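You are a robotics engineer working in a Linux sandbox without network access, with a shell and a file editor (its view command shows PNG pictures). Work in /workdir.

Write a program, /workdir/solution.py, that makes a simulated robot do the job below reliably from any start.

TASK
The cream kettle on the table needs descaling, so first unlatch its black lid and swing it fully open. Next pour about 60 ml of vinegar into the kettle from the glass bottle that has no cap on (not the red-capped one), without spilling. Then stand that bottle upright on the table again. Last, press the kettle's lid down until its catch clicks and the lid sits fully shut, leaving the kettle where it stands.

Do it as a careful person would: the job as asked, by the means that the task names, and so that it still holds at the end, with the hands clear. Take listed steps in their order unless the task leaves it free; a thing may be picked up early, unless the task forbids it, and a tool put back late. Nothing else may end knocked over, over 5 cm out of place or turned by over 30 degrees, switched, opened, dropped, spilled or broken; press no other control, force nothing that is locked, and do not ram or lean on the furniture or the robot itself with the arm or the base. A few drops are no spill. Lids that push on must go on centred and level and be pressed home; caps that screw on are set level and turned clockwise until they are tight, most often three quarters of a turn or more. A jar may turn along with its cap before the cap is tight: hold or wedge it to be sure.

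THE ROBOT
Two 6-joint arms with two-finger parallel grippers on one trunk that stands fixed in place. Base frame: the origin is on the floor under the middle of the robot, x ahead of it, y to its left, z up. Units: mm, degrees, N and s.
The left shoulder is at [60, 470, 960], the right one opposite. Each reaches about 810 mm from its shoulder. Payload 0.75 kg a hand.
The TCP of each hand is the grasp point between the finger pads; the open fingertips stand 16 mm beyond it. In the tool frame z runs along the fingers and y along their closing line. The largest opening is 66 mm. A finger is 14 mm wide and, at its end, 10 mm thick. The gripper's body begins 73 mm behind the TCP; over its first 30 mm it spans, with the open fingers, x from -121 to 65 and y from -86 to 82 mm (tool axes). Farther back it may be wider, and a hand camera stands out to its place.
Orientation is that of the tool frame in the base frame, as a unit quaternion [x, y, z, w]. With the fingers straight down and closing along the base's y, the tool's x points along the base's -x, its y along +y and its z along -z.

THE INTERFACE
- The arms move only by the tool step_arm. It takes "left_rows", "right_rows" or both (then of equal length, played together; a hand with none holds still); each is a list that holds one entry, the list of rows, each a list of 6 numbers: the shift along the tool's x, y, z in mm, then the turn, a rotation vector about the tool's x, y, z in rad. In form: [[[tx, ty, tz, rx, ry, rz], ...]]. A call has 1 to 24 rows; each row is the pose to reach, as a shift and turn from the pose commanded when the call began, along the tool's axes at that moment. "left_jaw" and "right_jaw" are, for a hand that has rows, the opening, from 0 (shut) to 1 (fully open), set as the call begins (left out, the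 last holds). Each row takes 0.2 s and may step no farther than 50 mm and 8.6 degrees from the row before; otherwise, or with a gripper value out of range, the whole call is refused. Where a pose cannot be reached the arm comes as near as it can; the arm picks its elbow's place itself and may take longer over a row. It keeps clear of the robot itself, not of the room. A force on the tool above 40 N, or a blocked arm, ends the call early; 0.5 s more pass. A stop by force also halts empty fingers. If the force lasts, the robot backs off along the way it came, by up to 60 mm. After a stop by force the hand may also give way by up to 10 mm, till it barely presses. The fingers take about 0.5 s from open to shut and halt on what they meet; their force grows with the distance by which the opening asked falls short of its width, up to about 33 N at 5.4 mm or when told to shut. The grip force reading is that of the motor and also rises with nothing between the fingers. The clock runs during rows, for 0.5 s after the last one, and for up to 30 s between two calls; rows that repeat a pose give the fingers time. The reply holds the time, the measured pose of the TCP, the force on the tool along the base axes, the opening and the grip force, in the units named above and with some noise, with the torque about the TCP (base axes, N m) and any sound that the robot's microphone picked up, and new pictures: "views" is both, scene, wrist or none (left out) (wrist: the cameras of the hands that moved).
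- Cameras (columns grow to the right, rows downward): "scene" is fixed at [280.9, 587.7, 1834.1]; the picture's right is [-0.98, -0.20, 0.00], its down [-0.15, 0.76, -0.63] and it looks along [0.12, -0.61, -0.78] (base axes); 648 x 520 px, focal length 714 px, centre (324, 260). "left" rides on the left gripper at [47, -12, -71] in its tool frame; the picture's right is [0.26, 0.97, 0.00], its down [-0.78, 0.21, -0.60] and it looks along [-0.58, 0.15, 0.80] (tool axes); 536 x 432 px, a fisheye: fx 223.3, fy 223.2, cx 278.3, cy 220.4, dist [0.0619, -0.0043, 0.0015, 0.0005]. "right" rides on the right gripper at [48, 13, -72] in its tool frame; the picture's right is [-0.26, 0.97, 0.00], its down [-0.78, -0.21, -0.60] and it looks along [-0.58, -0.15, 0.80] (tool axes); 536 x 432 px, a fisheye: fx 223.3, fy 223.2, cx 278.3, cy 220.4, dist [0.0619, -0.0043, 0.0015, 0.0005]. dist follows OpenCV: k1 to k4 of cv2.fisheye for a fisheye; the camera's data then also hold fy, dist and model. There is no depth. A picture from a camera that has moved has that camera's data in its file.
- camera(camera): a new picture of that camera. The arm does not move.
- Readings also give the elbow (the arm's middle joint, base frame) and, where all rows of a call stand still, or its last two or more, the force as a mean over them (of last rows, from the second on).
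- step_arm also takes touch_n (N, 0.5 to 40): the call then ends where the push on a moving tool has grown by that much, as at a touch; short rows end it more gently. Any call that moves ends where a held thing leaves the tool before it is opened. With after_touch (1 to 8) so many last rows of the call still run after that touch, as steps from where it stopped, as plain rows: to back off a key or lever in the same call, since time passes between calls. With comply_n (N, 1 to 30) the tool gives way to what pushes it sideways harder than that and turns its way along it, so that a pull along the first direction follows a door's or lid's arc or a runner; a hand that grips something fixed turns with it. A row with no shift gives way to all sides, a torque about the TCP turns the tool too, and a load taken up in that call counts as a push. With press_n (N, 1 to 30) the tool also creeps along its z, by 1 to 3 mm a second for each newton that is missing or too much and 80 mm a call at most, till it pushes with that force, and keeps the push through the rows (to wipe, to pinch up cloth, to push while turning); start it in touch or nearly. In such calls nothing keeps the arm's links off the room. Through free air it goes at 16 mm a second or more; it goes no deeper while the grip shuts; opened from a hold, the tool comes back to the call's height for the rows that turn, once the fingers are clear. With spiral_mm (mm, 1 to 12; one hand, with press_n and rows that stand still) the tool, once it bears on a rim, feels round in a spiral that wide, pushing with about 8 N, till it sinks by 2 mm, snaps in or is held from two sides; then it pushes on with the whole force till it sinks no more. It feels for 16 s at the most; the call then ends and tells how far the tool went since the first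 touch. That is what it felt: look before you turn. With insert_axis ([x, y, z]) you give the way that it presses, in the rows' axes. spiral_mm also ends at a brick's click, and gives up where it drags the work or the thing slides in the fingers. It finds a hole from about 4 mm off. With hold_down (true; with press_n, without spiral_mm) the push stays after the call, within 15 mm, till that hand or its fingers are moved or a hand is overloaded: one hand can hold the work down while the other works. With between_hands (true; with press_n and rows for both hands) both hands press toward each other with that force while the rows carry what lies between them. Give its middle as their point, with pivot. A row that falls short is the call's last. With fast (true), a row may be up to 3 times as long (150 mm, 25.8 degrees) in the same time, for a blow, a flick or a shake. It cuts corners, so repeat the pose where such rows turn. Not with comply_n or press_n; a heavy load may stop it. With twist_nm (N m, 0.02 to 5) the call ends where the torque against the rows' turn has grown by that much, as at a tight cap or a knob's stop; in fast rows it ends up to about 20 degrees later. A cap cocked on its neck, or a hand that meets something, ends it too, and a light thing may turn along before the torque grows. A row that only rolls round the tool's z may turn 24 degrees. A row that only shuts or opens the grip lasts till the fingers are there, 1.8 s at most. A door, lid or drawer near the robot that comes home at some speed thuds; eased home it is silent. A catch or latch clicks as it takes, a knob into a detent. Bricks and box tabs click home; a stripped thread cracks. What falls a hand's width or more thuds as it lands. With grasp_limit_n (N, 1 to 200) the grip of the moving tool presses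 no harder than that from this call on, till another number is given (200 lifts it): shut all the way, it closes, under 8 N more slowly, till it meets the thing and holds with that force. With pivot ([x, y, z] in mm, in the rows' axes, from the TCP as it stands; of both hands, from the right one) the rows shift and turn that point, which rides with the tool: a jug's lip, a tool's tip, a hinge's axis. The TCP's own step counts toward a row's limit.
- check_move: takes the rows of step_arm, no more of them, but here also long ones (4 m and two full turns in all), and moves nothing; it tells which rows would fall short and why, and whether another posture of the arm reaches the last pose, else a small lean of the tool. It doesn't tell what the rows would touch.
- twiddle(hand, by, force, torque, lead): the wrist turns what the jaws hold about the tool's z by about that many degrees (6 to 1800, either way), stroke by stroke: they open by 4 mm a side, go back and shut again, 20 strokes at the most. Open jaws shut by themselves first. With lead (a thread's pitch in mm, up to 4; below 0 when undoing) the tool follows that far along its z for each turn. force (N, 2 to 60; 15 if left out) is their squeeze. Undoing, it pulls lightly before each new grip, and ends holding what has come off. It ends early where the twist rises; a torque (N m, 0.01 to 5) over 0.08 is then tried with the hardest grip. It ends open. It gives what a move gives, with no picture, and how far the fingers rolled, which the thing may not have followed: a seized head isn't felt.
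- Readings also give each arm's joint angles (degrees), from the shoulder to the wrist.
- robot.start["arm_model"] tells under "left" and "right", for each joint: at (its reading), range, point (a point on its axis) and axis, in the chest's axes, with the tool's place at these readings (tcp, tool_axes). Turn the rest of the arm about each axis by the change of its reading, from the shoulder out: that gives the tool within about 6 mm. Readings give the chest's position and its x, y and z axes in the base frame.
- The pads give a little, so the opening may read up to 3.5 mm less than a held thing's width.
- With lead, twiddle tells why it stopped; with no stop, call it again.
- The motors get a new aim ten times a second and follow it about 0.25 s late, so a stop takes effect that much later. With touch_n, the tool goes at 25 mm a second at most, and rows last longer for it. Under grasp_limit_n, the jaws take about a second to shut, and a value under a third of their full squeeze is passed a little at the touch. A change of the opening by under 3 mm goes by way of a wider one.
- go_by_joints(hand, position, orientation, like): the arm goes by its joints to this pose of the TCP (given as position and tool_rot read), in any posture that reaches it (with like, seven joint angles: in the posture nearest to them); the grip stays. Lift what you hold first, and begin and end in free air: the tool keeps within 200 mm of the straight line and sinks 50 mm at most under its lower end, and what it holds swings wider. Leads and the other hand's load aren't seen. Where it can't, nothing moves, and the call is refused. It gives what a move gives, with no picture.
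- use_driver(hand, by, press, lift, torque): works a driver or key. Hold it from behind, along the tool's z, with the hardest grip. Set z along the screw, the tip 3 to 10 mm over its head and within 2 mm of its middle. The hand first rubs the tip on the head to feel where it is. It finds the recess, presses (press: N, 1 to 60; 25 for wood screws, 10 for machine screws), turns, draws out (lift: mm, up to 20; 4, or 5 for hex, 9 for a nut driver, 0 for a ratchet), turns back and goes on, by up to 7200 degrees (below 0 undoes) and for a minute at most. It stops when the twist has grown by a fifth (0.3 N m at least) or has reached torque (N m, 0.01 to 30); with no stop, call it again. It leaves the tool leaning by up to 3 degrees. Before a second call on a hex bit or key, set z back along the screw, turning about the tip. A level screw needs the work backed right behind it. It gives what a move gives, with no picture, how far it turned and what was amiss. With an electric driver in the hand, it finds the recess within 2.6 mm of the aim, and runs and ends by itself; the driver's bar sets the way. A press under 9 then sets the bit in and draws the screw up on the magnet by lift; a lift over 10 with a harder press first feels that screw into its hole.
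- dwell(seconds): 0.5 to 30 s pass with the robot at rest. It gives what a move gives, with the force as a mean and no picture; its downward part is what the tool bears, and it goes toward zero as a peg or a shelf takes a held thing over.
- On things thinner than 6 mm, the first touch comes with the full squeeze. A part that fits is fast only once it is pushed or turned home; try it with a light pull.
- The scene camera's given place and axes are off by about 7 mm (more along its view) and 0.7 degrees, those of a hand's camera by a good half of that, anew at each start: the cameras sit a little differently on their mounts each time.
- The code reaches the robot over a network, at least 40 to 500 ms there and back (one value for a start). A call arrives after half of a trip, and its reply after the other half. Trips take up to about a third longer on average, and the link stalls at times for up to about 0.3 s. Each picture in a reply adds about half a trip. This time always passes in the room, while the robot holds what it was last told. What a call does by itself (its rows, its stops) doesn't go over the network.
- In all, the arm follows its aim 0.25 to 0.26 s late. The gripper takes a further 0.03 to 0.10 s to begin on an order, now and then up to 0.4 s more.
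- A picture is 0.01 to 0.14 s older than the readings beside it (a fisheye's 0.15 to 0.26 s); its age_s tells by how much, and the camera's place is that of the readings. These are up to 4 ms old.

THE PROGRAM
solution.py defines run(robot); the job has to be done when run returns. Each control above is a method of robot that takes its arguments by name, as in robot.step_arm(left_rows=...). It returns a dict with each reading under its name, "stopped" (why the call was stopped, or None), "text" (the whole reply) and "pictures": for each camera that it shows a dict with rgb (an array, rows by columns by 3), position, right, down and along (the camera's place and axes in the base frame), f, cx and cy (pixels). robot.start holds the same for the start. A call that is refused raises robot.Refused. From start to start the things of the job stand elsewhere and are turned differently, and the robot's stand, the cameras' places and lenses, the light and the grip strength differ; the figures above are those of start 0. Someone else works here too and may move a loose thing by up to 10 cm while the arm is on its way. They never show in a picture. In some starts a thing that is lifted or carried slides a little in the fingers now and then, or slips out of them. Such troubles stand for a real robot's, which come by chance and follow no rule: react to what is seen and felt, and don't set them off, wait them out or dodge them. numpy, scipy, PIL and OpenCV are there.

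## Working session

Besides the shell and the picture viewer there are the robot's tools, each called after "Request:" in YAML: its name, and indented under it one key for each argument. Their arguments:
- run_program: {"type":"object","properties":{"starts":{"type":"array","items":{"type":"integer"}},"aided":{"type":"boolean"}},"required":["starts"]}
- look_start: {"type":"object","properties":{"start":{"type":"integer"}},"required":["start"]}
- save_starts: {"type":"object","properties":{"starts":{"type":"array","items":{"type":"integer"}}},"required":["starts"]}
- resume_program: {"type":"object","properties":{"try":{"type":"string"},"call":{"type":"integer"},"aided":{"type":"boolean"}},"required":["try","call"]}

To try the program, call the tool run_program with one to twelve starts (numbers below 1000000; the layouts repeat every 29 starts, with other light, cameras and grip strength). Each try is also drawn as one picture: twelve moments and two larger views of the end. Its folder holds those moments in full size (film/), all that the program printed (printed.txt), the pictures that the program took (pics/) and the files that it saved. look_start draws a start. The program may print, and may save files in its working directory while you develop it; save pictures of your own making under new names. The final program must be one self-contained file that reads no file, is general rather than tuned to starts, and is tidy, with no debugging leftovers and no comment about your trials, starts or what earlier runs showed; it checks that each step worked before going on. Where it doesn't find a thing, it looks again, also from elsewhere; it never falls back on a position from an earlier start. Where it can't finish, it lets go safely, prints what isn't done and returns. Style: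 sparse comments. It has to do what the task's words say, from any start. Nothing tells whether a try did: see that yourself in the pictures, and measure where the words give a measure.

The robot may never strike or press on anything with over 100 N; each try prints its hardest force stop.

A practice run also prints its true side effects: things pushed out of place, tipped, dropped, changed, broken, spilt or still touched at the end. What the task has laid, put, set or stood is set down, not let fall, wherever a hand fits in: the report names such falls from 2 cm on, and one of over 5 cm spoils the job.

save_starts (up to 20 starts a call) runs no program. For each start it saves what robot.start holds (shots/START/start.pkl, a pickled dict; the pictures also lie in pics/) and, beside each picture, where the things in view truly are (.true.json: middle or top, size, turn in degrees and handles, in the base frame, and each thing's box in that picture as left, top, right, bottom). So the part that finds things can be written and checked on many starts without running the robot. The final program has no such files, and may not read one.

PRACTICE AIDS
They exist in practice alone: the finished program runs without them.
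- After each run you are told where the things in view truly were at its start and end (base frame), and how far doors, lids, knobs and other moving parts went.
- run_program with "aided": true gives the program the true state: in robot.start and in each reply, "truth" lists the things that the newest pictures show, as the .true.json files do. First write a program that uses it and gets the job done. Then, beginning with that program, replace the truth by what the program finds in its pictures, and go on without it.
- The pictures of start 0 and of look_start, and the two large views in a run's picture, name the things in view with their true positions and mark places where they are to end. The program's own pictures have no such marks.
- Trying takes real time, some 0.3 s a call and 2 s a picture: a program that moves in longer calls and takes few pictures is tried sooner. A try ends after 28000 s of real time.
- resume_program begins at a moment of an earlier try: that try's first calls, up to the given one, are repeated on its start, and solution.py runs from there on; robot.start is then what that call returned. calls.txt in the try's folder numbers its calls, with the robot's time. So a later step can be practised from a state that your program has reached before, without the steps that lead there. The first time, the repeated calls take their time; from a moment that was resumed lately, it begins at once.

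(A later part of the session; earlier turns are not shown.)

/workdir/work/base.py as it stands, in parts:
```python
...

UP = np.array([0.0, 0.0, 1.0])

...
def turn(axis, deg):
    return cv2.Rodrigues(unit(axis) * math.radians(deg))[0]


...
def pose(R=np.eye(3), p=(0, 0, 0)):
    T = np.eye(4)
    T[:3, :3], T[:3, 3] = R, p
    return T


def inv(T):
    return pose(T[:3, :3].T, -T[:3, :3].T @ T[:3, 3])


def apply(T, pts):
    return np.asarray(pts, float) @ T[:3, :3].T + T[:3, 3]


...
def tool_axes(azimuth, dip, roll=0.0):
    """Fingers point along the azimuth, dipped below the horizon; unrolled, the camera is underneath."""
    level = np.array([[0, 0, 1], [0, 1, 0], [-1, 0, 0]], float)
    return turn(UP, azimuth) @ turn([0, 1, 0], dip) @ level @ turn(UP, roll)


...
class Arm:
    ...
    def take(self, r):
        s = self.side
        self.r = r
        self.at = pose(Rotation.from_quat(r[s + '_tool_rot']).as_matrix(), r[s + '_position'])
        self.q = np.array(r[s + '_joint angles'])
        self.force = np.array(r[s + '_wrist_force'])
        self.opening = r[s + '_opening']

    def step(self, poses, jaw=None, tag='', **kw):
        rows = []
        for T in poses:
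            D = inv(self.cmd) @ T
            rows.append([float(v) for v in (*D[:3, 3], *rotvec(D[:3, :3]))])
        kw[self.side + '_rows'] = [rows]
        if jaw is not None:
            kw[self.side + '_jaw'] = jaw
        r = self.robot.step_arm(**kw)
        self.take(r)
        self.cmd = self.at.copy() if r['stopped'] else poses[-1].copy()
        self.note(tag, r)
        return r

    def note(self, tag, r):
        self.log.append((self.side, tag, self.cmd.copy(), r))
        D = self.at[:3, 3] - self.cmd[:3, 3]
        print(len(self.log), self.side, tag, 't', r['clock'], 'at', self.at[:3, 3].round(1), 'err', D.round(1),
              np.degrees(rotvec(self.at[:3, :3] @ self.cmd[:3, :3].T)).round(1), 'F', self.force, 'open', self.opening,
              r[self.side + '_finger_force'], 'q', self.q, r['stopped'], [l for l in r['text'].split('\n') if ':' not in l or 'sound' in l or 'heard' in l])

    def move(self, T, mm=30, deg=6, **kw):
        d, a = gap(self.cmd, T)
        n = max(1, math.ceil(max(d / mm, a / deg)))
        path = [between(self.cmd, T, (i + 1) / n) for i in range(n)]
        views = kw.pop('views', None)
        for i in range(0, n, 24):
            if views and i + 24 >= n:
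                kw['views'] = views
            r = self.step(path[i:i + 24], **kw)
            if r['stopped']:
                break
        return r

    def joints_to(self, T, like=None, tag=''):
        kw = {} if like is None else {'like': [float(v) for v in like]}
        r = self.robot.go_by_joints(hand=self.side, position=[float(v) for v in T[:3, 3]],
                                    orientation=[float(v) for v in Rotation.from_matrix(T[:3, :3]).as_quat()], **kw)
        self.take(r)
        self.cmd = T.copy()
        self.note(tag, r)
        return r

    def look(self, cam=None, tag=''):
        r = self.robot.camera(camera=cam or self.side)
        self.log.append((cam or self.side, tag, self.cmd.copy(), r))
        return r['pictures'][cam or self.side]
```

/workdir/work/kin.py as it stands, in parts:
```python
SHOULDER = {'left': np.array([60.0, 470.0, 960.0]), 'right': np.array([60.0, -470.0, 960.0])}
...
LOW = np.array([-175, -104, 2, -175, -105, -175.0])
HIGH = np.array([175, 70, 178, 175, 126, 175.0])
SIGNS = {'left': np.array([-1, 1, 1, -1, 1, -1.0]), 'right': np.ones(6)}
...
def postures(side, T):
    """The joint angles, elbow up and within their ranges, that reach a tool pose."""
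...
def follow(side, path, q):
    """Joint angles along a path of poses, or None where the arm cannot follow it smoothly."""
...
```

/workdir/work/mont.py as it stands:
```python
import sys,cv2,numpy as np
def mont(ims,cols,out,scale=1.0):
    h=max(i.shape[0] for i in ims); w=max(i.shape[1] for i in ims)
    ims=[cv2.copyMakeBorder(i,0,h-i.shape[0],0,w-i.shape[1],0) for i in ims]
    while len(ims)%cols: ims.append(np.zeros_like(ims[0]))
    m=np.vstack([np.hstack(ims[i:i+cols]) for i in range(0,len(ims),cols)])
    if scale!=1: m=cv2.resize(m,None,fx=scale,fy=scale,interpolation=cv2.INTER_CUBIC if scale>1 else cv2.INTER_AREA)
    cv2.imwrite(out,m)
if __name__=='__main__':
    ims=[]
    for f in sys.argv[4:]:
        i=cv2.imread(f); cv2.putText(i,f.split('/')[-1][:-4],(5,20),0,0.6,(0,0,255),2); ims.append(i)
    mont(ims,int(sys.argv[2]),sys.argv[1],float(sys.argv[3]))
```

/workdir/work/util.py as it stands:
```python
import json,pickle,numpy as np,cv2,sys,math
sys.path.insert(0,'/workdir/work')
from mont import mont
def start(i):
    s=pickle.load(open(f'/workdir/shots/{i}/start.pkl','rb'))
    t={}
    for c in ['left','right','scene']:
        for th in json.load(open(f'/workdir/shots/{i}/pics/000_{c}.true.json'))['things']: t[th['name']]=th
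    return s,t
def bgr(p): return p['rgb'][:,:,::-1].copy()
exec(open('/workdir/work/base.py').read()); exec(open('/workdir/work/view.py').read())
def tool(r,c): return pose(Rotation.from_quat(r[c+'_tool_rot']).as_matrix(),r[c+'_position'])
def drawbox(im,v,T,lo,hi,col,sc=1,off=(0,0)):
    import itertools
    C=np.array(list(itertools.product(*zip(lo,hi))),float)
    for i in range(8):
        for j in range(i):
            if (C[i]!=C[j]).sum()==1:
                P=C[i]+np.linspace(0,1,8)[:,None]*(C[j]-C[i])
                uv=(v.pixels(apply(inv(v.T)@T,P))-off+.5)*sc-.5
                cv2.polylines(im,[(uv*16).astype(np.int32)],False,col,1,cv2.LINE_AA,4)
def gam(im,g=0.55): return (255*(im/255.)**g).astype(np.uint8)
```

```bash
cd /workdir; python3 - <<'E'
import re
s=open('work/base.py').read()
s=s.replace("self.q = np.array(r[s + '_joint angles'])","self.q = np.delete(r[s + '_joint angles'], 2) * SIGNS[s]")
s=s.replace("self.cmd = self.at.copy() if r['stopped'] else poses[-1].copy()","self.short = bool(r['stopped']) or 'out of reach' in r['text']\n        self.cmd = self.at.copy() if self.short else poses[-1].copy()")
s=s.replace("            if r['stopped']:\n                break","            if self.short:\n                break")
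s=s.replace("{'like': [float(v) for v in like]}","{'like': [float(v) for v in np.insert(like * SIGNS[self.side], 2, 0)]}")
s=s.replace("[l for l in r['text'].split('\\n') if ':' not in l or 'sound' in l or 'heard' in l])","[l for l in r['text'].split('\\n') if not l.startswith(('left_', 'right_', 'chest', 'clock', 'left joints', 'right joints'))])")
s=s.replace("UP = np.array","np.set_printoptions(suppress=True, linewidth=200)\nUP = np.array")
s=s.replace("        self.log.append((cam or self.side, tag, self.cmd.copy(), r))\n","        self.log.append((cam or self.side, tag, self.cmd.copy(), r))\n        print(len(self.log), 'look', cam or self.side, tag, [(t['name'], t.get('now'), t['centre']) for t in r.get('truth', []) if t['name'] in ('kettle lid', 'vinegar bottle', 'kettle')])\n")
open('work/base.py','w').write(s)
E
cat > work/e2.py <<'E'

def hinge_turn(K, deg):
    h = pose(p=[58, 0, 199])
    return K @ h @ pose(turn(Y, deg)) @ inv(h)

def settle(A, T, n=2, **kw):
    for _ in range(n):
        D = T[:3, 3] - A.at[:3, 3]
        if np.linalg.norm(D) < 1.5: break
        A.step([pose(A.cmd[:3, :3], A.cmd[:3, 3] + D)] * 2, tag='settle', **kw)

def run(robot):
    log = []
    things = {t['name']: t for t in robot.start['truth']}
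    L, R = Arm(robot, 'left', log), Arm(robot, 'right', log)
    try:
        lid = things['kettle lid']
        c, pv = np.array(lid['centre']), np.array(lid['pivot'])
        yaw = math.degrees(math.atan2(*(pv - c)[[1, 0]]))
        K = pose(turn(UP, yaw), [c[0], c[1], 820])
        G = pose(tool_axes(20, 50), [-16, 0, 222]) @ pose(p=[0, 0, -6])
        for back in (130, 60, 25):
            T = K @ G @ pose(p=[0, 0, -back])
            print(postures('left', T))
            L.move(T, tag='pre'); settle(L, T); L.look(tag='pre')
        L.move(K @ G, mm=8, tag='at'); settle(L, K @ G); L.look(tag='at')
        off = L.cmd[:3, 3] - (K @ G)[:3, 3]
        L.step([L.cmd] * 5, jaw=0, tag='shut'); L.look(tag='shut')
        for a0, a1 in ((0, 6), (6, 12), (12, 24), (24, 40)):
            L.step([pose(p=off) @ hinge_turn(K, a) @ G for a in np.linspace(a0, a1, 6)[1:]], tag='arc%d' % a1)
            L.look(tag='arc')
        L.look('scene')
        L.step([L.cmd] * 5, jaw=1, tag='open'); L.look(tag='open')
        L.step([L.cmd] * 10, tag='wait'); L.look('scene')
    finally:
        pickle.dump(log, open('log.pkl', 'wb'))
E
cat work/base.py work/kin.py work/e2.py > solution.py
```

```text
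(no output)
```

Request:
run_program:
  starts: [0]
  aided: true

```text
start 0: the program ran to its end; ended at 38 s after 29 calls; force stops 0; side effects: none; picture: runs/004_start0/film.png
truly, at the start (base frame, mm): kettle lid middle [502.0, 96.0, 1019.0], turned to -0.0 degrees (shut 0.0, open 82.0); vinegar bottle middle [555.0, -186.0, 911.0], turned -105.0 degrees; kettle middle [505.0, 68.0, 918.0], turned -82.0 degrees; work table top [830.0, 150.0, 820.0], turned -90.0 degrees; lid middle [550.0, -350.0, 828.0], turned -90.0 degrees
truly, at the end (base frame, mm): kettle lid middle [503.0, 96.0, 1019.0], turned to -0.0 degrees (shut 0.0, open 82.0); vinegar bottle middle [555.0, -186.0, 911.0], turned -105.0 degrees; kettle middle [505.0, 68.0, 918.0], turned -83.0 degrees; work table top [830.0, 150.0, 820.0], turned -90.0 degrees; kettle switch middle [412.0, 33.0, 842.0], turned to 0.0 degrees (shut 0.0, open 14.0); lid middle [550.0, -350.0, 828.0], turned -90.0 degrees
truly, parts that move: kettle lid turns from 0 (shut) to 82 (open) degrees: -0 at the start, -0 to 28.6 on the way, -0 at the end; kettle switch turns from 0 (shut) to 14 (open) degrees: -0 at the start, -0 to -0 on the way, 0 at the end; right table drawer slides from 0 (shut) to 320 (open) mm: 0 at the start, 0 to 0 on the way, 0 at the end
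t t 20.3 at [ 498.2  114.9 1044.2] err [-0.3  1.1 -3. ] [0.8 0.2 0.2] F [-8.6  5.6  0. ] open 22.8 32.7 q [-32.5  18.6  76.6 -23.8  52.1  39.7] None []
16 look left shut [('kettle lid', -0.0, [502.0, 96.0, 1019.0]), ('vinegar bottle', None, [555.0, -186.0, 911.0]), ('kettle', None, [505.0, 68.0, 918.0])]
17 left arc6 t 22.8 at [ 498.8  113.1 1050.9] err [-0.1  2.6 -4.3] [0.6 0.5 0.4] F [-19.1  13.5  -9.9] open 22.8 33.1 q [-34.2  21.2  69.  -16.2  59.8  33.7] None []
18 look left arc [('kettle lid', 4.7, [502.0, 96.0, 1023.0]), ('vinegar bottle', None, [555.0, -186.0, 911.0]), ('kettle', None, [505.0, 68.0, 918.0])]
19 left arc12 t 25.3 at [ 500.1  109.7 1058.8] err [ 0.7  3.3 -3.9] [0.6 0.3 0.3] F [-19.8  16.4 -10.2] open 22.8 32.9 q [-36.1  24.9  59.8  -9.9  68.8  29.7] None []
20 look left arc [('kettle lid', 10.8, [502.0, 95.0, 1030.0]), ('vinegar bottle', None, [555.0, -186.0, 911.0]), ('kettle', None, [505.0, 68.0, 918.0])]
21 left arc24 t 27.8 at [ 502.7   99.9 1074.3] err [ 2.   3.9 -2.1] [0.3 0.2 0.2] F [-23.   22.1 -13.8] open 22.8 33.0 q [-39.9  38.   31.7  -0.   91.7  25.9] None []
22 look left arc [('kettle lid', 23.2, [503.0, 92.0, 1042.0]), ('vinegar bottle', None, [555.0, -186.0, 911.0]), ('kettle', None, [505.0, 68.0, 918.0])]
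23 left arc40 t 29.7 at [ 502.3   95.2 1079.6] err [0. 0. 0.] [0. 0. 0.] F [-4.6  5.6 -0.4] open 22.8 32.8 q [-41.1  46.   15.1   2.4 101.4  25.9] None ['left hand out of reach, approached as far as the arm can: row 2 (row 2: the arm is stretched; short by 6.0 mm and 4.0 degrees)']
24 look left arc [('kettle lid', 28.4, [503.0, 89.0, 1046.0]), ('vinegar bottle', None, [555.0, -186.0, 911.0]), ('kettle', None, [505.0, 68.0, 918.0])]
25 look scene  [('kettle lid', 28.3, [503.0, 89.0, 1046.0]), ('vinegar bottle', None, [555.0, -186.0, 911.0]), ('kettle', None, [505.0, 68.0, 918.0])]
26 left open t 33.5 at [ 501.4   97.1 1084.5] err [-0.9  1.9  4.9] [-0.2 -0.3  0.3] F [-7.9  7.1 -3.6] open 66.0 0.0 q [-41.   45.7  14.8   2.4 101.9  25.7] None ['heard: click']
27 look left open [('kettle lid', -0.0, [503.0, 96.0, 1019.0]), ('vinegar bottle', None, [555.0, -186.0, 911.0]), ('kettle', None, [505.0, 68.0, 918.0])]
28 left wait t 37.0 at [ 501.5   97.  1084.9] err [-0.8  1.8  5.3] [-0.2 -0.3  0.3] F [-6.   5.1 -2. ] open 66.0 0.1 q [-41.   45.8  14.6   2.4 101.9  25.7] None []
29 look scene  [('kettle lid', -0.0, [503.0, 96.0, 1019.0]), ('vinegar bottle', None, [555.0, -186.0, 911.0]), ('kettle', None, [505.0, 68.0, 918.0])]
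```

```bash
cd /workdir; head -20 runs/004_start0/printed.txt | cut -c1-220; ls runs/004_start0/pics | grep png | tr '\n' ' '; python3 work/mont.py work/v.png 3 1.1 $(ls runs/004_start0/pics/*_left.png | sed -n '2,6p;9p')
```

```text
[array([-25.7918667 ,   4.57340911,  76.7744905 , -25.04253877,  67.04023073,  40.61929925]), array([ -25.7918667 ,    4.57340911,   76.7744905 ,  154.95746123,  -67.04023073, -139.38070075])]
1 left pre t 3.4 at [ 458.6  193.4 1142.2] err [-2.   3.5 -4. ] [0.9 0.6 0.4] F [-14.9   8.5 -10.1] open 66.1 0.0 q [-25.8   4.4  77.4 -24.2  67.4  40.1] None []
2 left settle t 4.7 at [ 462.2  188.6 1147.6] err [-0.3  2.3 -2.6] [0.4 0.1 0.2] F [-15.7   8.5 -12.1] open 66.1 0.0 q [-26.1   5.3  75.5 -24.3  67.7  39.8] None []
3 left settle t 6.0 at [ 462.3  188.5 1147.7] err [ 1.4  0.9 -1. ] [0.4 0.1 0.2] F [2.4 0.4 3.8] open 66.1 0.0 q [-26.1   5.3  75.4 -24.3  67.7  39.8] None []
4 look left pre [('kettle lid', -0.0, [502.0, 96.0, 1019.0]), ('vinegar bottle', None, [555.0, -186.0, 911.0]), ('kettle', None, [505.0, 68.0, 918.0])]
[array([-29.5433296 ,  11.17516086,  78.23571639, -24.73823428,  58.15371414,  40.61661574]), array([ -29.5433296 ,   11.17516086,   78.23571639,  155.26176572,  -58.15371414, -139.38338426])]
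5 left pre t 8.2 at [ 481.3  152.1 1096.7] err [0.4 2.4 4.1] [ 0.1 -0.4  0.2] F [ 4.6 -1.2  7.2] open 66.1 0.0 q [-29.4  11.   77.7 -24.2  58.6  40.3] None []
6 left settle t 9.5 at [ 480.6  149.2 1092.7] err [0.1 1.9 4.3] [ 0.2 -0.3  0.1] F [ 3.5 -0.1  7.5] open 66.1 0.0 q [-29.8  11.2  78.3 -24.2  57.8  40.3] None []
7 look left pre [('kettle lid', -0.0, [502.0, 96.0, 1019.0]), ('vinegar bottle', None, [555.0, -186.0, 911.0]), ('kettle', None, [505.0, 68.0, 918.0])]
[array([-31.17888756,  15.14269899,  77.71444364, -24.74173672,  54.33952019,  40.56466005]), array([ -31.17888756,   15.14269899,   77.71444364,  155.25826328,  -54.33952019, -139.43533995])]
8 left pre t 11.4 at [ 488.9  132.4 1062.8] err [-2.2  2.7 -2.9] [0.6 0.4 0.1] F [-13.    8.1  -5. ] open 66.1 0.0 q [-31.2  15.   78.2 -24.2  54.7  40.3] None []
9 left settle t 12.7 at [ 492.3  129.5 1065.9] err [-0.9  2.6 -2.8] [0.4 0.1 0.3] F [-16.2  10.3  -8.4] open 66.1 0.0 q [-31.3  15.7  76.7 -23.9  55.   39.8] None []
10 look left pre [('kettle lid', -0.0, [502.0, 96.0, 1019.0]), ('vinegar bottle', None, [555.0, -186.0, 911.0]), ('kettle', None, [505.0, 68.0, 918.0])]
11 left at t 15.0 at [ 498.4  117.4 1047.9] err [0.1 2.1 1.3] [ 0.4 -0.1  0.2] F [-1.8  2.4  3.5] open 66.1 0.1 q [-32.3  18.1  76.6 -24.   52.2  40. ] None []
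12 left settle t 16.3 at [ 498.1  114.8 1044.7] err [-0.2  1.6 -0.6] [ 0.7 -0.   0.1] F [-5.   5.2  1.8] open 66.1 0.1 q [-32.5  18.5  76.6 -24.   51.9  40. ] None []
13 left settle t 17.6 at [ 498.1  114.6 1044.7] err [-0.4  0.8 -2.5] [ 0.4 -0.1 -0. ] F [-8.7  6.2 -1.2] open 66.1 0.1 q [-32.5  18.5  76.6 -24.   51.9  40. ] None []
14 look left at [('kettle lid', -0.0, [502.0, 96.0, 1019.0]), ('vinegar bottle', None, [555.0, -186.0, 911.0]), ('kettle', None, [505.0, 68.0, 918.0])]
15 left shut t 20.3 at [ 498.2  114.9 1044.2] err [-0.3  1.1 -3. ] [0.8 0.2 0.2] F [-8.6  5.6  0. ] open 22.8 32.7 q [-32.5  18.6  76.6 -23.8  52.1  39.7] None []
16 look left shut [('kettle lid', -0.0, [502.0, 96.0, 1019.0]), ('vinegar bottle', None, [555.0, -186.0, 911.0]), ('kettle', None, [505.0, 68.0, 918.0])]
17 left arc6 t 22.8 at [ 498.8  113.1 1050.9] err [-0.1  2.6 -4.3] [0.6 0.5 0.4] F [-19.1  13.5  -9.9] open 22.8 33.1 q [-34.2  21.2  69.  -16.2  59.8  33.7] None []
000_left.png 000_right.png 000_scene.png 005_left.png 008_left.png 012_left.png 017_left.png 019_left.png 021_left.png 024_left.png 026_left.png 029_left.png 030_scene.png 032_left.png 035_scene.png 
```

View /workdir/work/v.png

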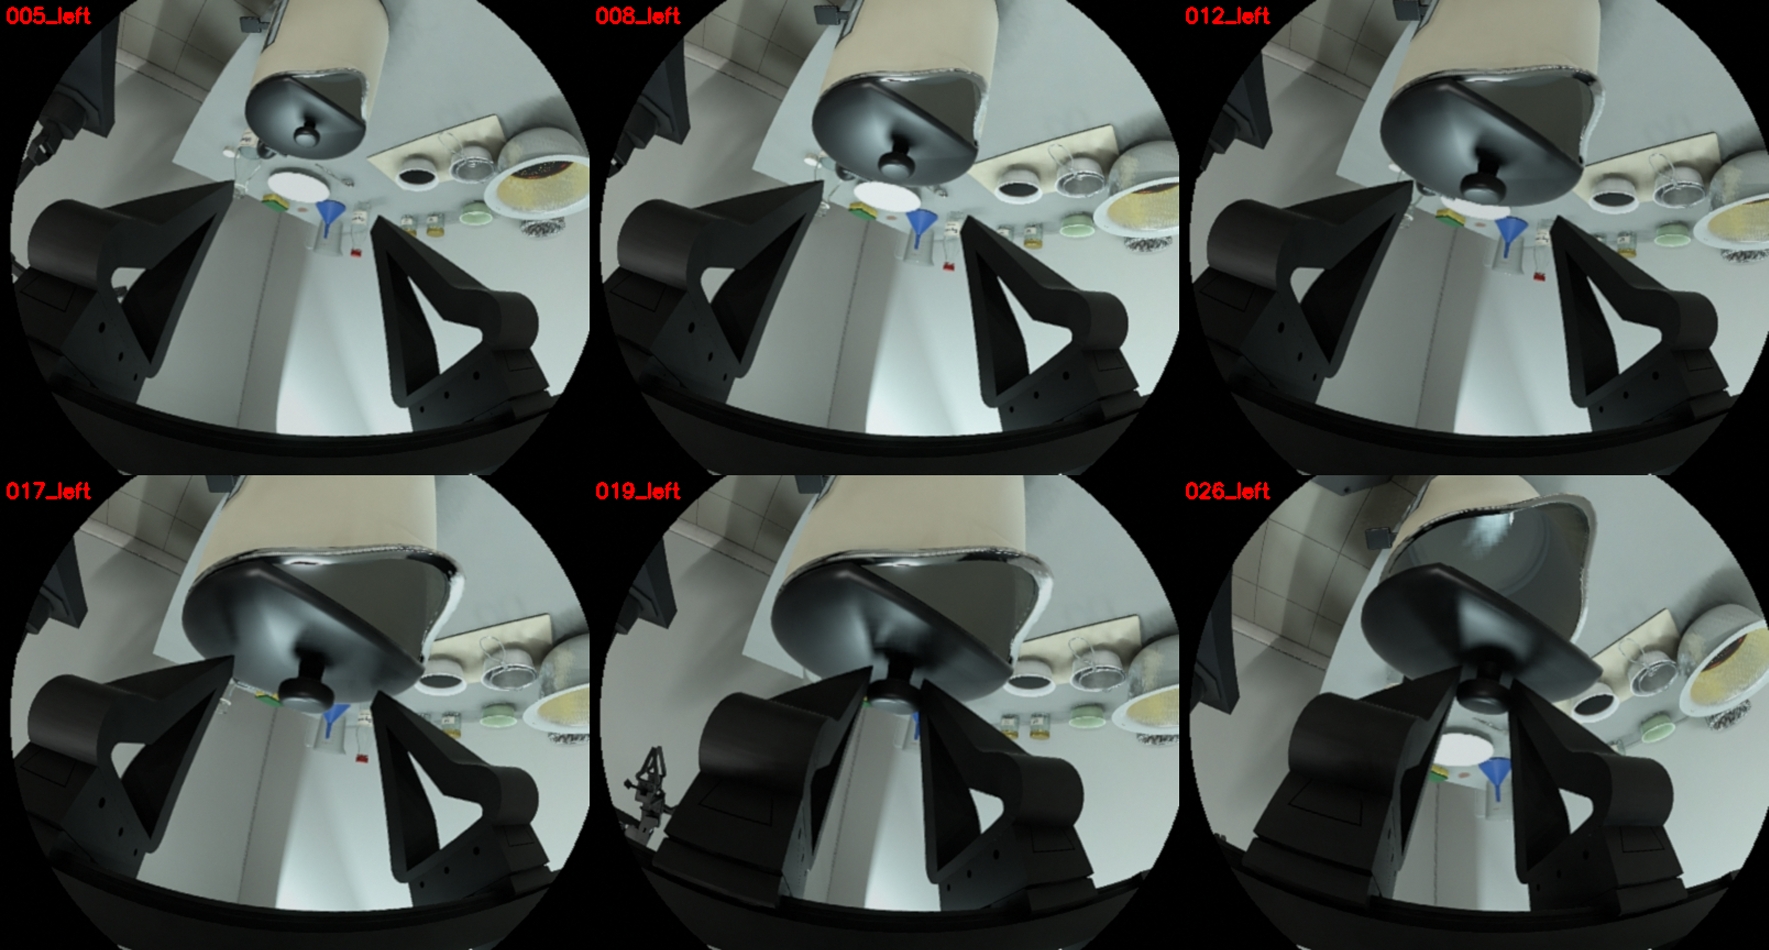

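```bash
cd /workdir; cat > work/solid.py <<'E'

TABLE = 820.0
HINGE, KNOB, OPEN = np.array([58.0, 0, 199.0]), np.array([-16.0, 0, 223.0]), 82.0
BODY = np.array([[0, 76], [12, 76], [14, 78], [30, 78], [185, 58], [196, 58.0]])
HANDLE = np.array([[55, 180], [100, 180], [113, 175], [121, 163], [126, 75], [121, 58], [108, 50], [72, 45.0]])
BOTTLE = np.array([[0, 29], [105, 29], [120, 26], [150, 14], [160, 13], [183, 14.0]])


def lid_frame(deg):
    return pose(p=HINGE) @ pose(turn(Y, deg)) @ pose(p=-HINGE)


def to_revolved(P, profile):
    r, z = np.hypot(P[..., 0], P[..., 1]), P[..., 2]
    side = r - np.interp(z, profile[:, 0], profile[:, 1])
    ends = np.maximum(profile[0, 0] - z, z - profile[-1, 0])
    return np.hypot(np.maximum(side, 0), np.maximum(ends, 0)) + np.minimum(np.maximum(side, ends), 0)


def to_segment(P, a, b):
    a, b = np.asarray(a, float), np.asarray(b, float)
    s = np.clip((P - a) @ (b - a) / ((b - a) @ (b - a)), 0, 1)
    return np.linalg.norm(P - a - s[..., None] * (b - a), axis=-1)


def to_pot(P):
    """Distance to the kettle without its lid, for points in the kettle's frame."""
    d = to_revolved(P, BODY)
    bar = np.insert(HANDLE[[0, 1, 3, 4, 6, 7]], 1, 0, axis=1)
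    for a, b in zip(bar, bar[1:]):
        d = np.minimum(d, to_segment(P, a, b) - 12)
    for y in (-22, 22):
        d = np.minimum(d, to_segment(P, [-45, y, 185], [-74, 0, 190]) - 9)
    return np.minimum(d, to_segment(P, [35, -66, 22], [56, -106, 22]) - 16)


def to_lid(P, deg, knob=True):
    P = apply(inv(lid_frame(deg)), P)
    d = np.maximum(to_revolved(P, np.array([[196, 57], [203, 57], [207, 42], [211, 10.0]])), -38 - P[..., 0])
    if knob:
        d = np.minimum(d, np.linalg.norm(P - KNOB, axis=-1) - 11)
    return d


def block(lo, hi, step=16):
    axes = [np.linspace(a, b, max(2, math.ceil((b - a) / step) + 1)) for a, b in zip(lo, hi)]
    P = np.stack(np.meshgrid(*axes, indexing='ij'), -1).reshape(-1, 3)
    return P[((P == lo) | (P == hi)).any(1)]


def finger_points(opening):
    rows = []
    for z in np.linspace(17, -73, 9):
        half, thick = np.interp(-z, [-17, 45, 73], [6, 25, 25]), np.interp(-z, [-17, 45, 73], [8, 26, 34])
        rows += [[x, s * (opening / 2 + y), z] for x in (-half, half) for y in (0, thick) for s in (-1, 1)]
    return np.array(rows)


PALM = np.vstack([block((-35, -86, -103), (35, 86, -73)), block((-121, -26, -140), (-35, 26, -88)),
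                  block((35, -30, -100), (65, 30, -64)), block((-32, -28, -235), (32, 28, -103), 30)])
E
cat > work/t_lid.py <<'E'
import sys; sys.path.insert(0,'/workdir/work')
from util import *
exec(open('/workdir/work/kin.py').read()); exec(open('/workdir/work/solid.py').read())
def kpose(t):
    lid=t['kettle lid']; c,pv=np.array(lid['centre']),np.array(lid['pivot'])
    return pose(turn(UP,t['kettle']['yaw']),[c[0],c[1],820])
angs=np.linspace(0,84,8)
cands=[]
for az in range(0,360,10):
  for dip in range(15,91,5):
    for roll in (0,180):
      G=pose(tool_axes(az,dip,roll),KNOB)@pose(p=[0,0,-8])
      P=apply(G,PALM); F=apply(G,np.vstack([finger_points(44),finger_points(22)]))
      cl=min(min(to_pot(apply(lid_frame(a),P)).min() for a in angs),to_lid(P,0).min())
      cf=min(min(to_pot(apply(lid_frame(a),F)).min() for a in angs),to_lid(F,0,False).min())
      if cl>8 and cf>1: cands.append((az,dip,roll,G,cl,cf))
print(len(cands))
def best(K):
    out={}
    for side in ('left','right'):
      res=[]
      for az,dip,roll,G,cl,cf in cands:
        path=[K@lid_frame(a)@G for a in angs]
        path=[path[0]@pose(p=[0,0,-50])]+path+[path[-1]@pose(p=[0,0,-40])]
        reach=606-max(np.linalg.norm(T[:3,3]-200*T[:3,2]-SHOULDER[side]) for T in path)
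        if reach<3: continue
        for q0 in postures(side,path[0]):
            qs=follow(side,path,q0)
            if qs is None: continue
            jump=np.abs(np.diff(qs,axis=0)).max()
            if jump>45: continue
            jm=min((qs-LOW).min(),(HIGH-qs).min())
            res.append((min(reach,30,jm*4,cl*1.5),az,dip,roll,round(reach),round(jm),round(cl),round(cf),round(jump)))
      res.sort(key=lambda r:(-r[0],-r[7])); out[side]=(len(res),res[0][1:] if res else None)
    return out
for i in range(29):
    s,t=start(i); K=kpose(t); print(i,K[:2,3],t['kettle']['yaw'],best(K))
E
time python3 work/t_lid.py
```

```text
936
0 [502.  96.] -82.0 {'left': (0, None), 'right': (14, (110, 15, 180, 36, 25, 28, 3, 27))}
1 [381. 168.] -103.0 {'left': (191, (30, 15, 0, 55, 33, 23, 4, 26)), 'right': (0, None)}
2 [357. 127.] 55.0 {'left': (550, (180, 75, 0, 51, 9, 25, 7, 12)), 'right': (0, None)}
3 [403. 156.] 120.0 {'left': (324, (180, 75, 0, 73, 27, 25, 7, 33)), 'right': (0, None)}
4 [395.  22.] 72.0 {'left': (149, (210, 60, 180, 59, 26, 22, 4, 19)), 'right': (0, None)}
5 [383. 123.] -123.0 {'left': (296, (20, 15, 180, 32, 28, 30, 4, 16)), 'right': (0, None)}
6 [398. 114.] -102.0 {'left': (127, (70, 15, 0, 107, 38, 29, 4, 35)), 'right': (8, (120, 15, 0, 31, 15, 10, 3, 20))}
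7 [452.  47.] -119.0 {'left': (149, (50, 15, 0, 45, 42, 33, 4, 34)), 'right': (8, (120, 15, 0, 26, 7, 10, 3, 18))}
8 [425.  63.] -82.0 {'left': (0, None), 'right': (42, (110, 20, 0, 87, 39, 22, 4, 26))}
9 [370. 109.] 81.0 {'left': (399, (180, 75, 0, 51, 29, 25, 7, 15)), 'right': (0, None)}
10 [359.  25.] -58.0 {'left': (0, None), 'right': (143, (50, 15, 0, 41, 27, 33, 4, 15))}
11 [542.  34.] 137.0 {'left': (0, None), 'right': (101, (250, 20, 0, 64, 26, 22, 4, 13))}
12 [412. 117.] -96.0 {'left': (98, (70, 15, 0, 84, 44, 29, 4, 31)), 'right': (12, (120, 15, 0, 41, 21, 10, 3, 22))}
13 [416. 104.] -94.0 {'left': (82, (70, 15, 0, 63, 40, 29, 4, 29)), 'right': (18, (110, 15, 180, 30, 23, 28, 3, 19))}
14 [427. 118.] 84.0 {'left': (256, (190, 75, 0, 30, 30, 24, 5, 15)), 'right': (0, None)}
15 [476. 104.] -71.0 {'left': (0, None), 'right': (15, (100, 15, 0, 44, 27, 21, 3, 26))}
16 [319. 120.] -87.0 {'left': (64, (50, 15, 0, 36, 23, 33, 4, 40)), 'right': (32, (110, 20, 0, 49, 29, 22, 4, 20))}
17 [475. 114.] 58.0 {'left': (281, (210, 60, 180, 40, 20, 22, 4, 13)), 'right': (0, None)}
18 [411. -20.] -13.0 {'left': (0, None), 'right': (119, (60, 15, 0, 55, 41, 31, 4, 37))}
19 [474.  77.] 77.0 {'left': (140, (210, 60, 180, 46, 31, 22, 4, 17)), 'right': (0, None)}
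20 [403. 122.] 139.0 {'left': (179, (170, 75, 0, 56, 24, 24, 5, 41)), 'right': (62, (250, 20, 0, 37, 19, 22, 4, 11))}
21 [292.  63.] 77.0 {'left': (411, (180, 75, 0, 61, 34, 25, 7, 16)), 'right': (0, None)}
22 [434.  35.] -79.0 {'left': (0, None), 'right': (66, (110, 20, 0, 115, 41, 22, 4, 28))}
23 [438. 121.] -132.0 {'left': (335, (30, 15, 0, 66, 41, 23, 4, 15)), 'right': (0, None)}
24 [382. 170.] -23.0 {'left': (18, (260, 15, 0, 35, 10, 21, 3, 14)), 'right': (60, (110, 20, 0, 33, 18, 22, 4, 14))}
25 [370.  63.] 15.0 {'left': (181, (250, 20, 0, 148, 36, 22, 4, 9)), 'right': (0, None)}
26 [478.  91.] -39.0 {'left': (0, None), 'right': (97, (70, 15, 0, 47, 33, 29, 4, 21))}
27 [465.  97.] -13.0 {'left': (0, None), 'right': (0, None)}
28 [391.  49.] 79.0 {'left': (165, (210, 60, 180, 82, 20, 22, 4, 21)), 'right': (0, None)}
real	1m43.017s
user	1m37.697s
sys	0m0.620s
```

```bash
cd /workdir; cat > work/e3.py <<'E'

def settle(A, T, n=1, **kw):
    for _ in range(n):
        D = T[:3, 3] - A.at[:3, 3]
        if np.linalg.norm(D) < 1.5: break
        A.step([pose(A.cmd[:3, :3], A.cmd[:3, 3] + D)] * 2, tag='settle', **kw)

def run(robot):
    log = []
    things = {t['name']: t for t in robot.start['truth']}
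    L, R = Arm(robot, 'left', log), Arm(robot, 'right', log)
    try:
        lid = things['kettle lid']
        c, pv = np.array(lid['centre']), np.array(lid['pivot'])
        K = pose(turn(UP, things['kettle']['yaw']), [c[0], c[1], 820])
        G = pose(tool_axes(180, 75), KNOB) @ pose(p=[0, 0, -6])
        T = K @ G @ pose(p=[0, 0, -70])
        print(postures('left', T))
        L.joints_to(T, like=postures('left', T)[0], tag='pre'); L.look(tag='pre')
        for end in (42, 52, 60, 68, 75, 82):
            L.move(K @ G @ pose(p=[0, 0, -30]), tag='pre', jaw=0.75)
            L.move(K @ G, mm=8, tag='at'); settle(L, K @ G)
            L.step([L.cmd] * 4, jaw=0, tag='shut')
            L.step([K @ lid_frame(a) @ G for a in np.linspace(0, end, 20)[1:]], tag='arc%d' % end)
            L.look(tag='arc')
            L.step([L.cmd] * 10, jaw=0.75, tag='open')
            L.move(L.cmd @ pose(p=[0, 0, -30]), mm=8, tag='back')
            L.look(tag='open')
            now = [t for t in log[-1][3]['truth'] if t['name'] == 'kettle lid'][0]['now']
            if now > 20:
                robot.dwell(seconds=15)
                L.look('scene')
                break
            L.move(L.cmd @ pose(p=[0, 0, -40]), tag='back')
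            L.move(T, tag='pre')
    finally:
        pickle.dump(log, open('log.pkl', 'wb'))
E
cat work/base.py work/kin.py work/solid.py work/e3.py > solution.py
```

```text
(no output)
```

Request:
run_program:
  starts: [9]
  aided: true

```text
start 9: the program ran to its end; ended at 117 s after 68 calls; force stops 0; side effects: none; picture: runs/005_start9/film.png
truly, at the start (base frame, mm): kettle lid middle [370.0, 109.0, 1019.0], turned to -0.0 degrees (shut 0.0, open 82.0); vinegar bottle middle [455.0, -178.0, 911.0], turned -55.0 degrees; kettle middle [375.0, 137.0, 918.0], turned 81.0 degrees; work table top [680.0, 100.0, 820.0], turned -90.0 degrees; lid middle [400.0, -400.0, 828.0], turned -90.0 degrees
truly, at the end (base frame, mm): kettle lid middle [366.0, 99.0, 1019.0], turned to -0.0 degrees (shut 0.0, open 82.0); vinegar bottle middle [455.0, -178.0, 911.0], turned -55.0 degrees; kettle middle [367.0, 127.0, 918.0], turned 90.0 degrees; work table top [680.0, 100.0, 820.0], turned -90.0 degrees; kettle switch middle [464.0, 150.0, 842.0], turned to 0.0 degrees (shut 0.0, open 14.0); lid middle [400.0, -400.0, 828.0], turned -90.0 degrees; steel strainer middle [687.0, 105.0, 851.0], turned -173.0 degrees
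truly, parts that move: kettle lid turns from 0 (shut) to 82 (open) degrees: -0 at the start, -0 to 32.8 on the way, -0 at the end; kettle switch turns from 0 (shut) to 14 (open) degrees: -0 at the start, -0 to -0 on the way, 0 at the end
.7 0.0 q [-15.7   8.9 110.8 -93.1  84.5 119.9] None []
54 left back t 90.3 at [ 386.1  202.2 1098. ] err [ 0.8 -3.6  1.3] [-0.2  0.1 -0.4] F [ 5.9 -2.3  1.9] open 49.7 0.0 q [-11.2   8.9 111.  -91.   88.4 119.9] None []
55 look left open [('kettle lid', -0.0, [366.0, 99.0, 1019.0]), ('vinegar bottle', None, [455.0, -178.0, 911.0]), ('kettle', None, [367.0, 127.0, 918.0])]
56 left back t 92.0 at [ 391.7  242.3 1097.6] err [ 0.1 -3.   0.9] [-0.2  0.2 -0.3] F [-0.2 -1.5  1.5] open 49.7 0.0 q [ -4.8   8.9 111.1 -87.9  93.9 119.9] None []
57 left pre t 95.4 at [ 370.   112.4 1117.4] err [-0.6 -0.2  1. ] [-0.3 -0.  -0.1] F [-13.4  12.4 -10. ] open 49.7 0.0 q [-43.9  18.9  54.5 -12.5  97.5  52.6] None []
58 left pre t 96.6 at [ 371.2  100.9 1075.8] err [ 2.2 -1.5 -2. ] [0.4 0.4 0.2] F [ 7.7 -6.4  6.6] open 49.7 0.1 q [-44.9  19.4  61.8 -12.   90.4  52.9] None []
59 left at t 98.2 at [ 368.9   93.1 1047.7] err [ 1.2 -1.6 -1.1] [0.3 0.3 0.1] F [ 5.4 -5.5  5.8] open 49.7 0.0 q [-45.8  19.6  67.  -11.9  84.9  53.3] None []
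60 left settle t 99.4 at [ 368.7   93.3 1046.1] err [ 2.1 -3.1 -3.8] [0.4 0.4 0.1] F [ 11.4 -11.3   9.8] open 49.6 0.1 q [-45.9  19.6  67.2 -11.9  84.8  53.3] None []
61 left shut t 101.4 at [ 367.4   94.4 1048. ] err [ 0.8 -2.  -1.9] [0.3 0.3 0.1] F [ 4.3 -3.9  4.5] open 0.1 25.8 q [-45.8  19.2  67.5 -11.9  84.8  53.3] None []
62 left arc82 t 106.0 at [ 381.8  182.5 1098.7] err [-0.3 -3.   3.8] [ 0.2 -0.5 -0.1] F [ 0.7 -2.   4.6] open 0.1 25.4 q [-14.6  11.1 112.9 -98.6  89.2 124.9] None []
63 look left arc [('kettle lid', -0.0, [366.0, 99.0, 1019.0]), ('vinegar bottle', None, [455.0, -178.0, 911.0]), ('kettle', None, [367.0, 127.0, 918.0])]
64 left open t 109.4 at [ 381.7  182.8 1098.2] err [-0.4 -2.7  3.3] [ 0.1 -0.3 -0.1] F [-1.2 -1.2  3.8] open 50.1 0.0 q [-14.5  11.1 113.1 -98.8  89.4 125. ] None []
65 left back t 111.0 at [ 387.6  212.4 1095.2] err [ 0.8 -2.5  4. ] [-0.1 -0.2  0. ] F [ 2.4 -1.4  4. ] open 50.1 0.1 q [ -9.8  11.4 113.5 -96.2  93.3 125. ] None []
66 look left open [('kettle lid', -0.0, [366.0, 99.0, 1019.0]), ('vinegar bottle', None, [455.0, -178.0, 911.0]), ('kettle', None, [367.0, 127.0, 918.0])]
67 left back t 112.6 at [ 391.8  249.9 1090.6] err [-1.2 -4.2  4.2] [-0.  -0.3  0.1] F [ 1.7 -2.   6.4] open 50.1 0.0 q [ -3.9  11.9 113.9 -92.7  98.2 125.6] None []
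68 left pre t 116.4 at [ 370.7  112.3 1118.6] err [ 0.1 -0.3  2.2] [-0.2 -0.1  0.2] F [-14.2  13.6 -12.7] open 50.1 0.0 q [-43.8  19.1  54.  -12.5  97.7  52.3] None []
```

```bash
cd /workdir; grep -E "shut|arc|settle" runs/005_start9/printed.txt | cut -c1-200 | head -14; python3 work/mont.py work/v.png 3 1.0 $(ls runs/005_start9/pics/*_left.png | sed -n '2,7p')
```

```text
5 left settle t 6.2 at [ 369.2   95.1 1046.4] err [ 3.1  0.8 -4.8] [0.7 0.4 0.2] F [2.3 2.2 6. ] open 49.6 0.0 q [-45.7  19.5  67.2 -11.8  85.1  53.2] None []
6 left shut t 8.2 at [ 366.1   94.1 1048.2] err [ 0.  -0.2 -3. ] [ 0.7  0.4 -0.2] F [ 8.7 -7.2 15.2] open 22.2 32.9 q [-46.   19.2  67.4 -11.8  85.1  53.3] None []
7 left arc42 t 12.8 at [ 375.7  128.1 1079. ] err [  1.9  -4.7 -10.6] [ 0.7  0.6 -0.6] F [ 12.2 -10.7   4.3] open 21.1 33.1 q [-27.3   6.7  95.1 -58.3  69.2  89.8] None []
8 look left arc [('kettle lid', 32.8, [371.0, 118.0, 1050.0]), ('vinegar bottle', None, [455.0, -178.0, 911.0]), ('kettle', None, [374.0, 136.0, 918.0])]
16 left settle t 26.0 at [ 369.5   96.6 1046.4] err [ 3.8  3.8 -4.8] [0.3 0.3 0.6] F [-3.6  8.3  1.6] open 49.8 0.1 q [-45.5  19.   68.1 -11.8  84.3  53.2] None []
17 left shut t 27.8 at [ 366.6   95.2 1048. ] err [ 0.9  2.4 -3.2] [0.3 0.4 0.1] F [-2.2  4.8  3. ] open 20.9 33.4 q [-45.8  18.9  67.9 -12.   84.6  53.4] None []
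18 left arc52 t 29.9 at [ 370.8  104.2 1051.8] err [0. 0. 0.] [0. 0. 0.] F [-10.8   9.8  -7. ] open 0.0 26.0 q [-40.4  14.1  77.  -23.4  76.5  61.3] stopped in row 7 (left hand): the held thing left t
19 look left arc [('kettle lid', -0.0, [368.0, 105.0, 1019.0]), ('vinegar bottle', None, [455.0, -178.0, 911.0]), ('kettle', None, [371.0, 133.0, 918.0])]
27 left settle t 41.7 at [ 367.8   93.7 1046.7] err [ 0.2 -2.6  1.6] [0.1 0.2 0.3] F [ 10.1 -10.5  13.8] open 49.5 0.2 q [-45.8  19.1  67.9 -11.9  84.2  53.2] None []
28 left shut t 43.5 at [ 365.9   93.5 1048.6] err [-1.7 -2.8  3.5] [-0.3  0.2  0.1] F [ 3.1 -4.2  9.2] open 21.1 33.0 q [-45.9  18.6  68.4 -12.2  83.8  53.3] None []
29 left arc60 t 45.8 at [ 371.4  107.3 1059.7] err [0. 0. 0.] [0. 0. 0.] F [-12.1   9.7  -6.5] open 0.5 23.9 q [-38.1  11.8  80.6 -29.2  73.6  65.7] stopped in row 8 (left hand): the held thing left t
30 look left arc [('kettle lid', -0.0, [368.0, 103.0, 1019.0]), ('vinegar bottle', None, [455.0, -178.0, 911.0]), ('kettle', None, [370.0, 131.0, 918.0])]
38 left settle t 58.0 at [ 368.4   93.5 1046.7] err [ 1.8 -3.1 -0.9] [0.3 0.4 0.1] F [ 12.6 -12.3  12.6] open 50.2 0.1 q [-45.8  19.4  67.4 -12.1  84.6  53.3] None []
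39 left shut t 60.0 at [ 367.8   94.6 1048.3] err [ 1.2 -2.   0.7] [ 0.2  0.1 -0. ] F [-3.3  4.6 -0.4] open 0.2 26.1 q [-45.8  18.9  68.  -12.   84.3  53.6] None []
```

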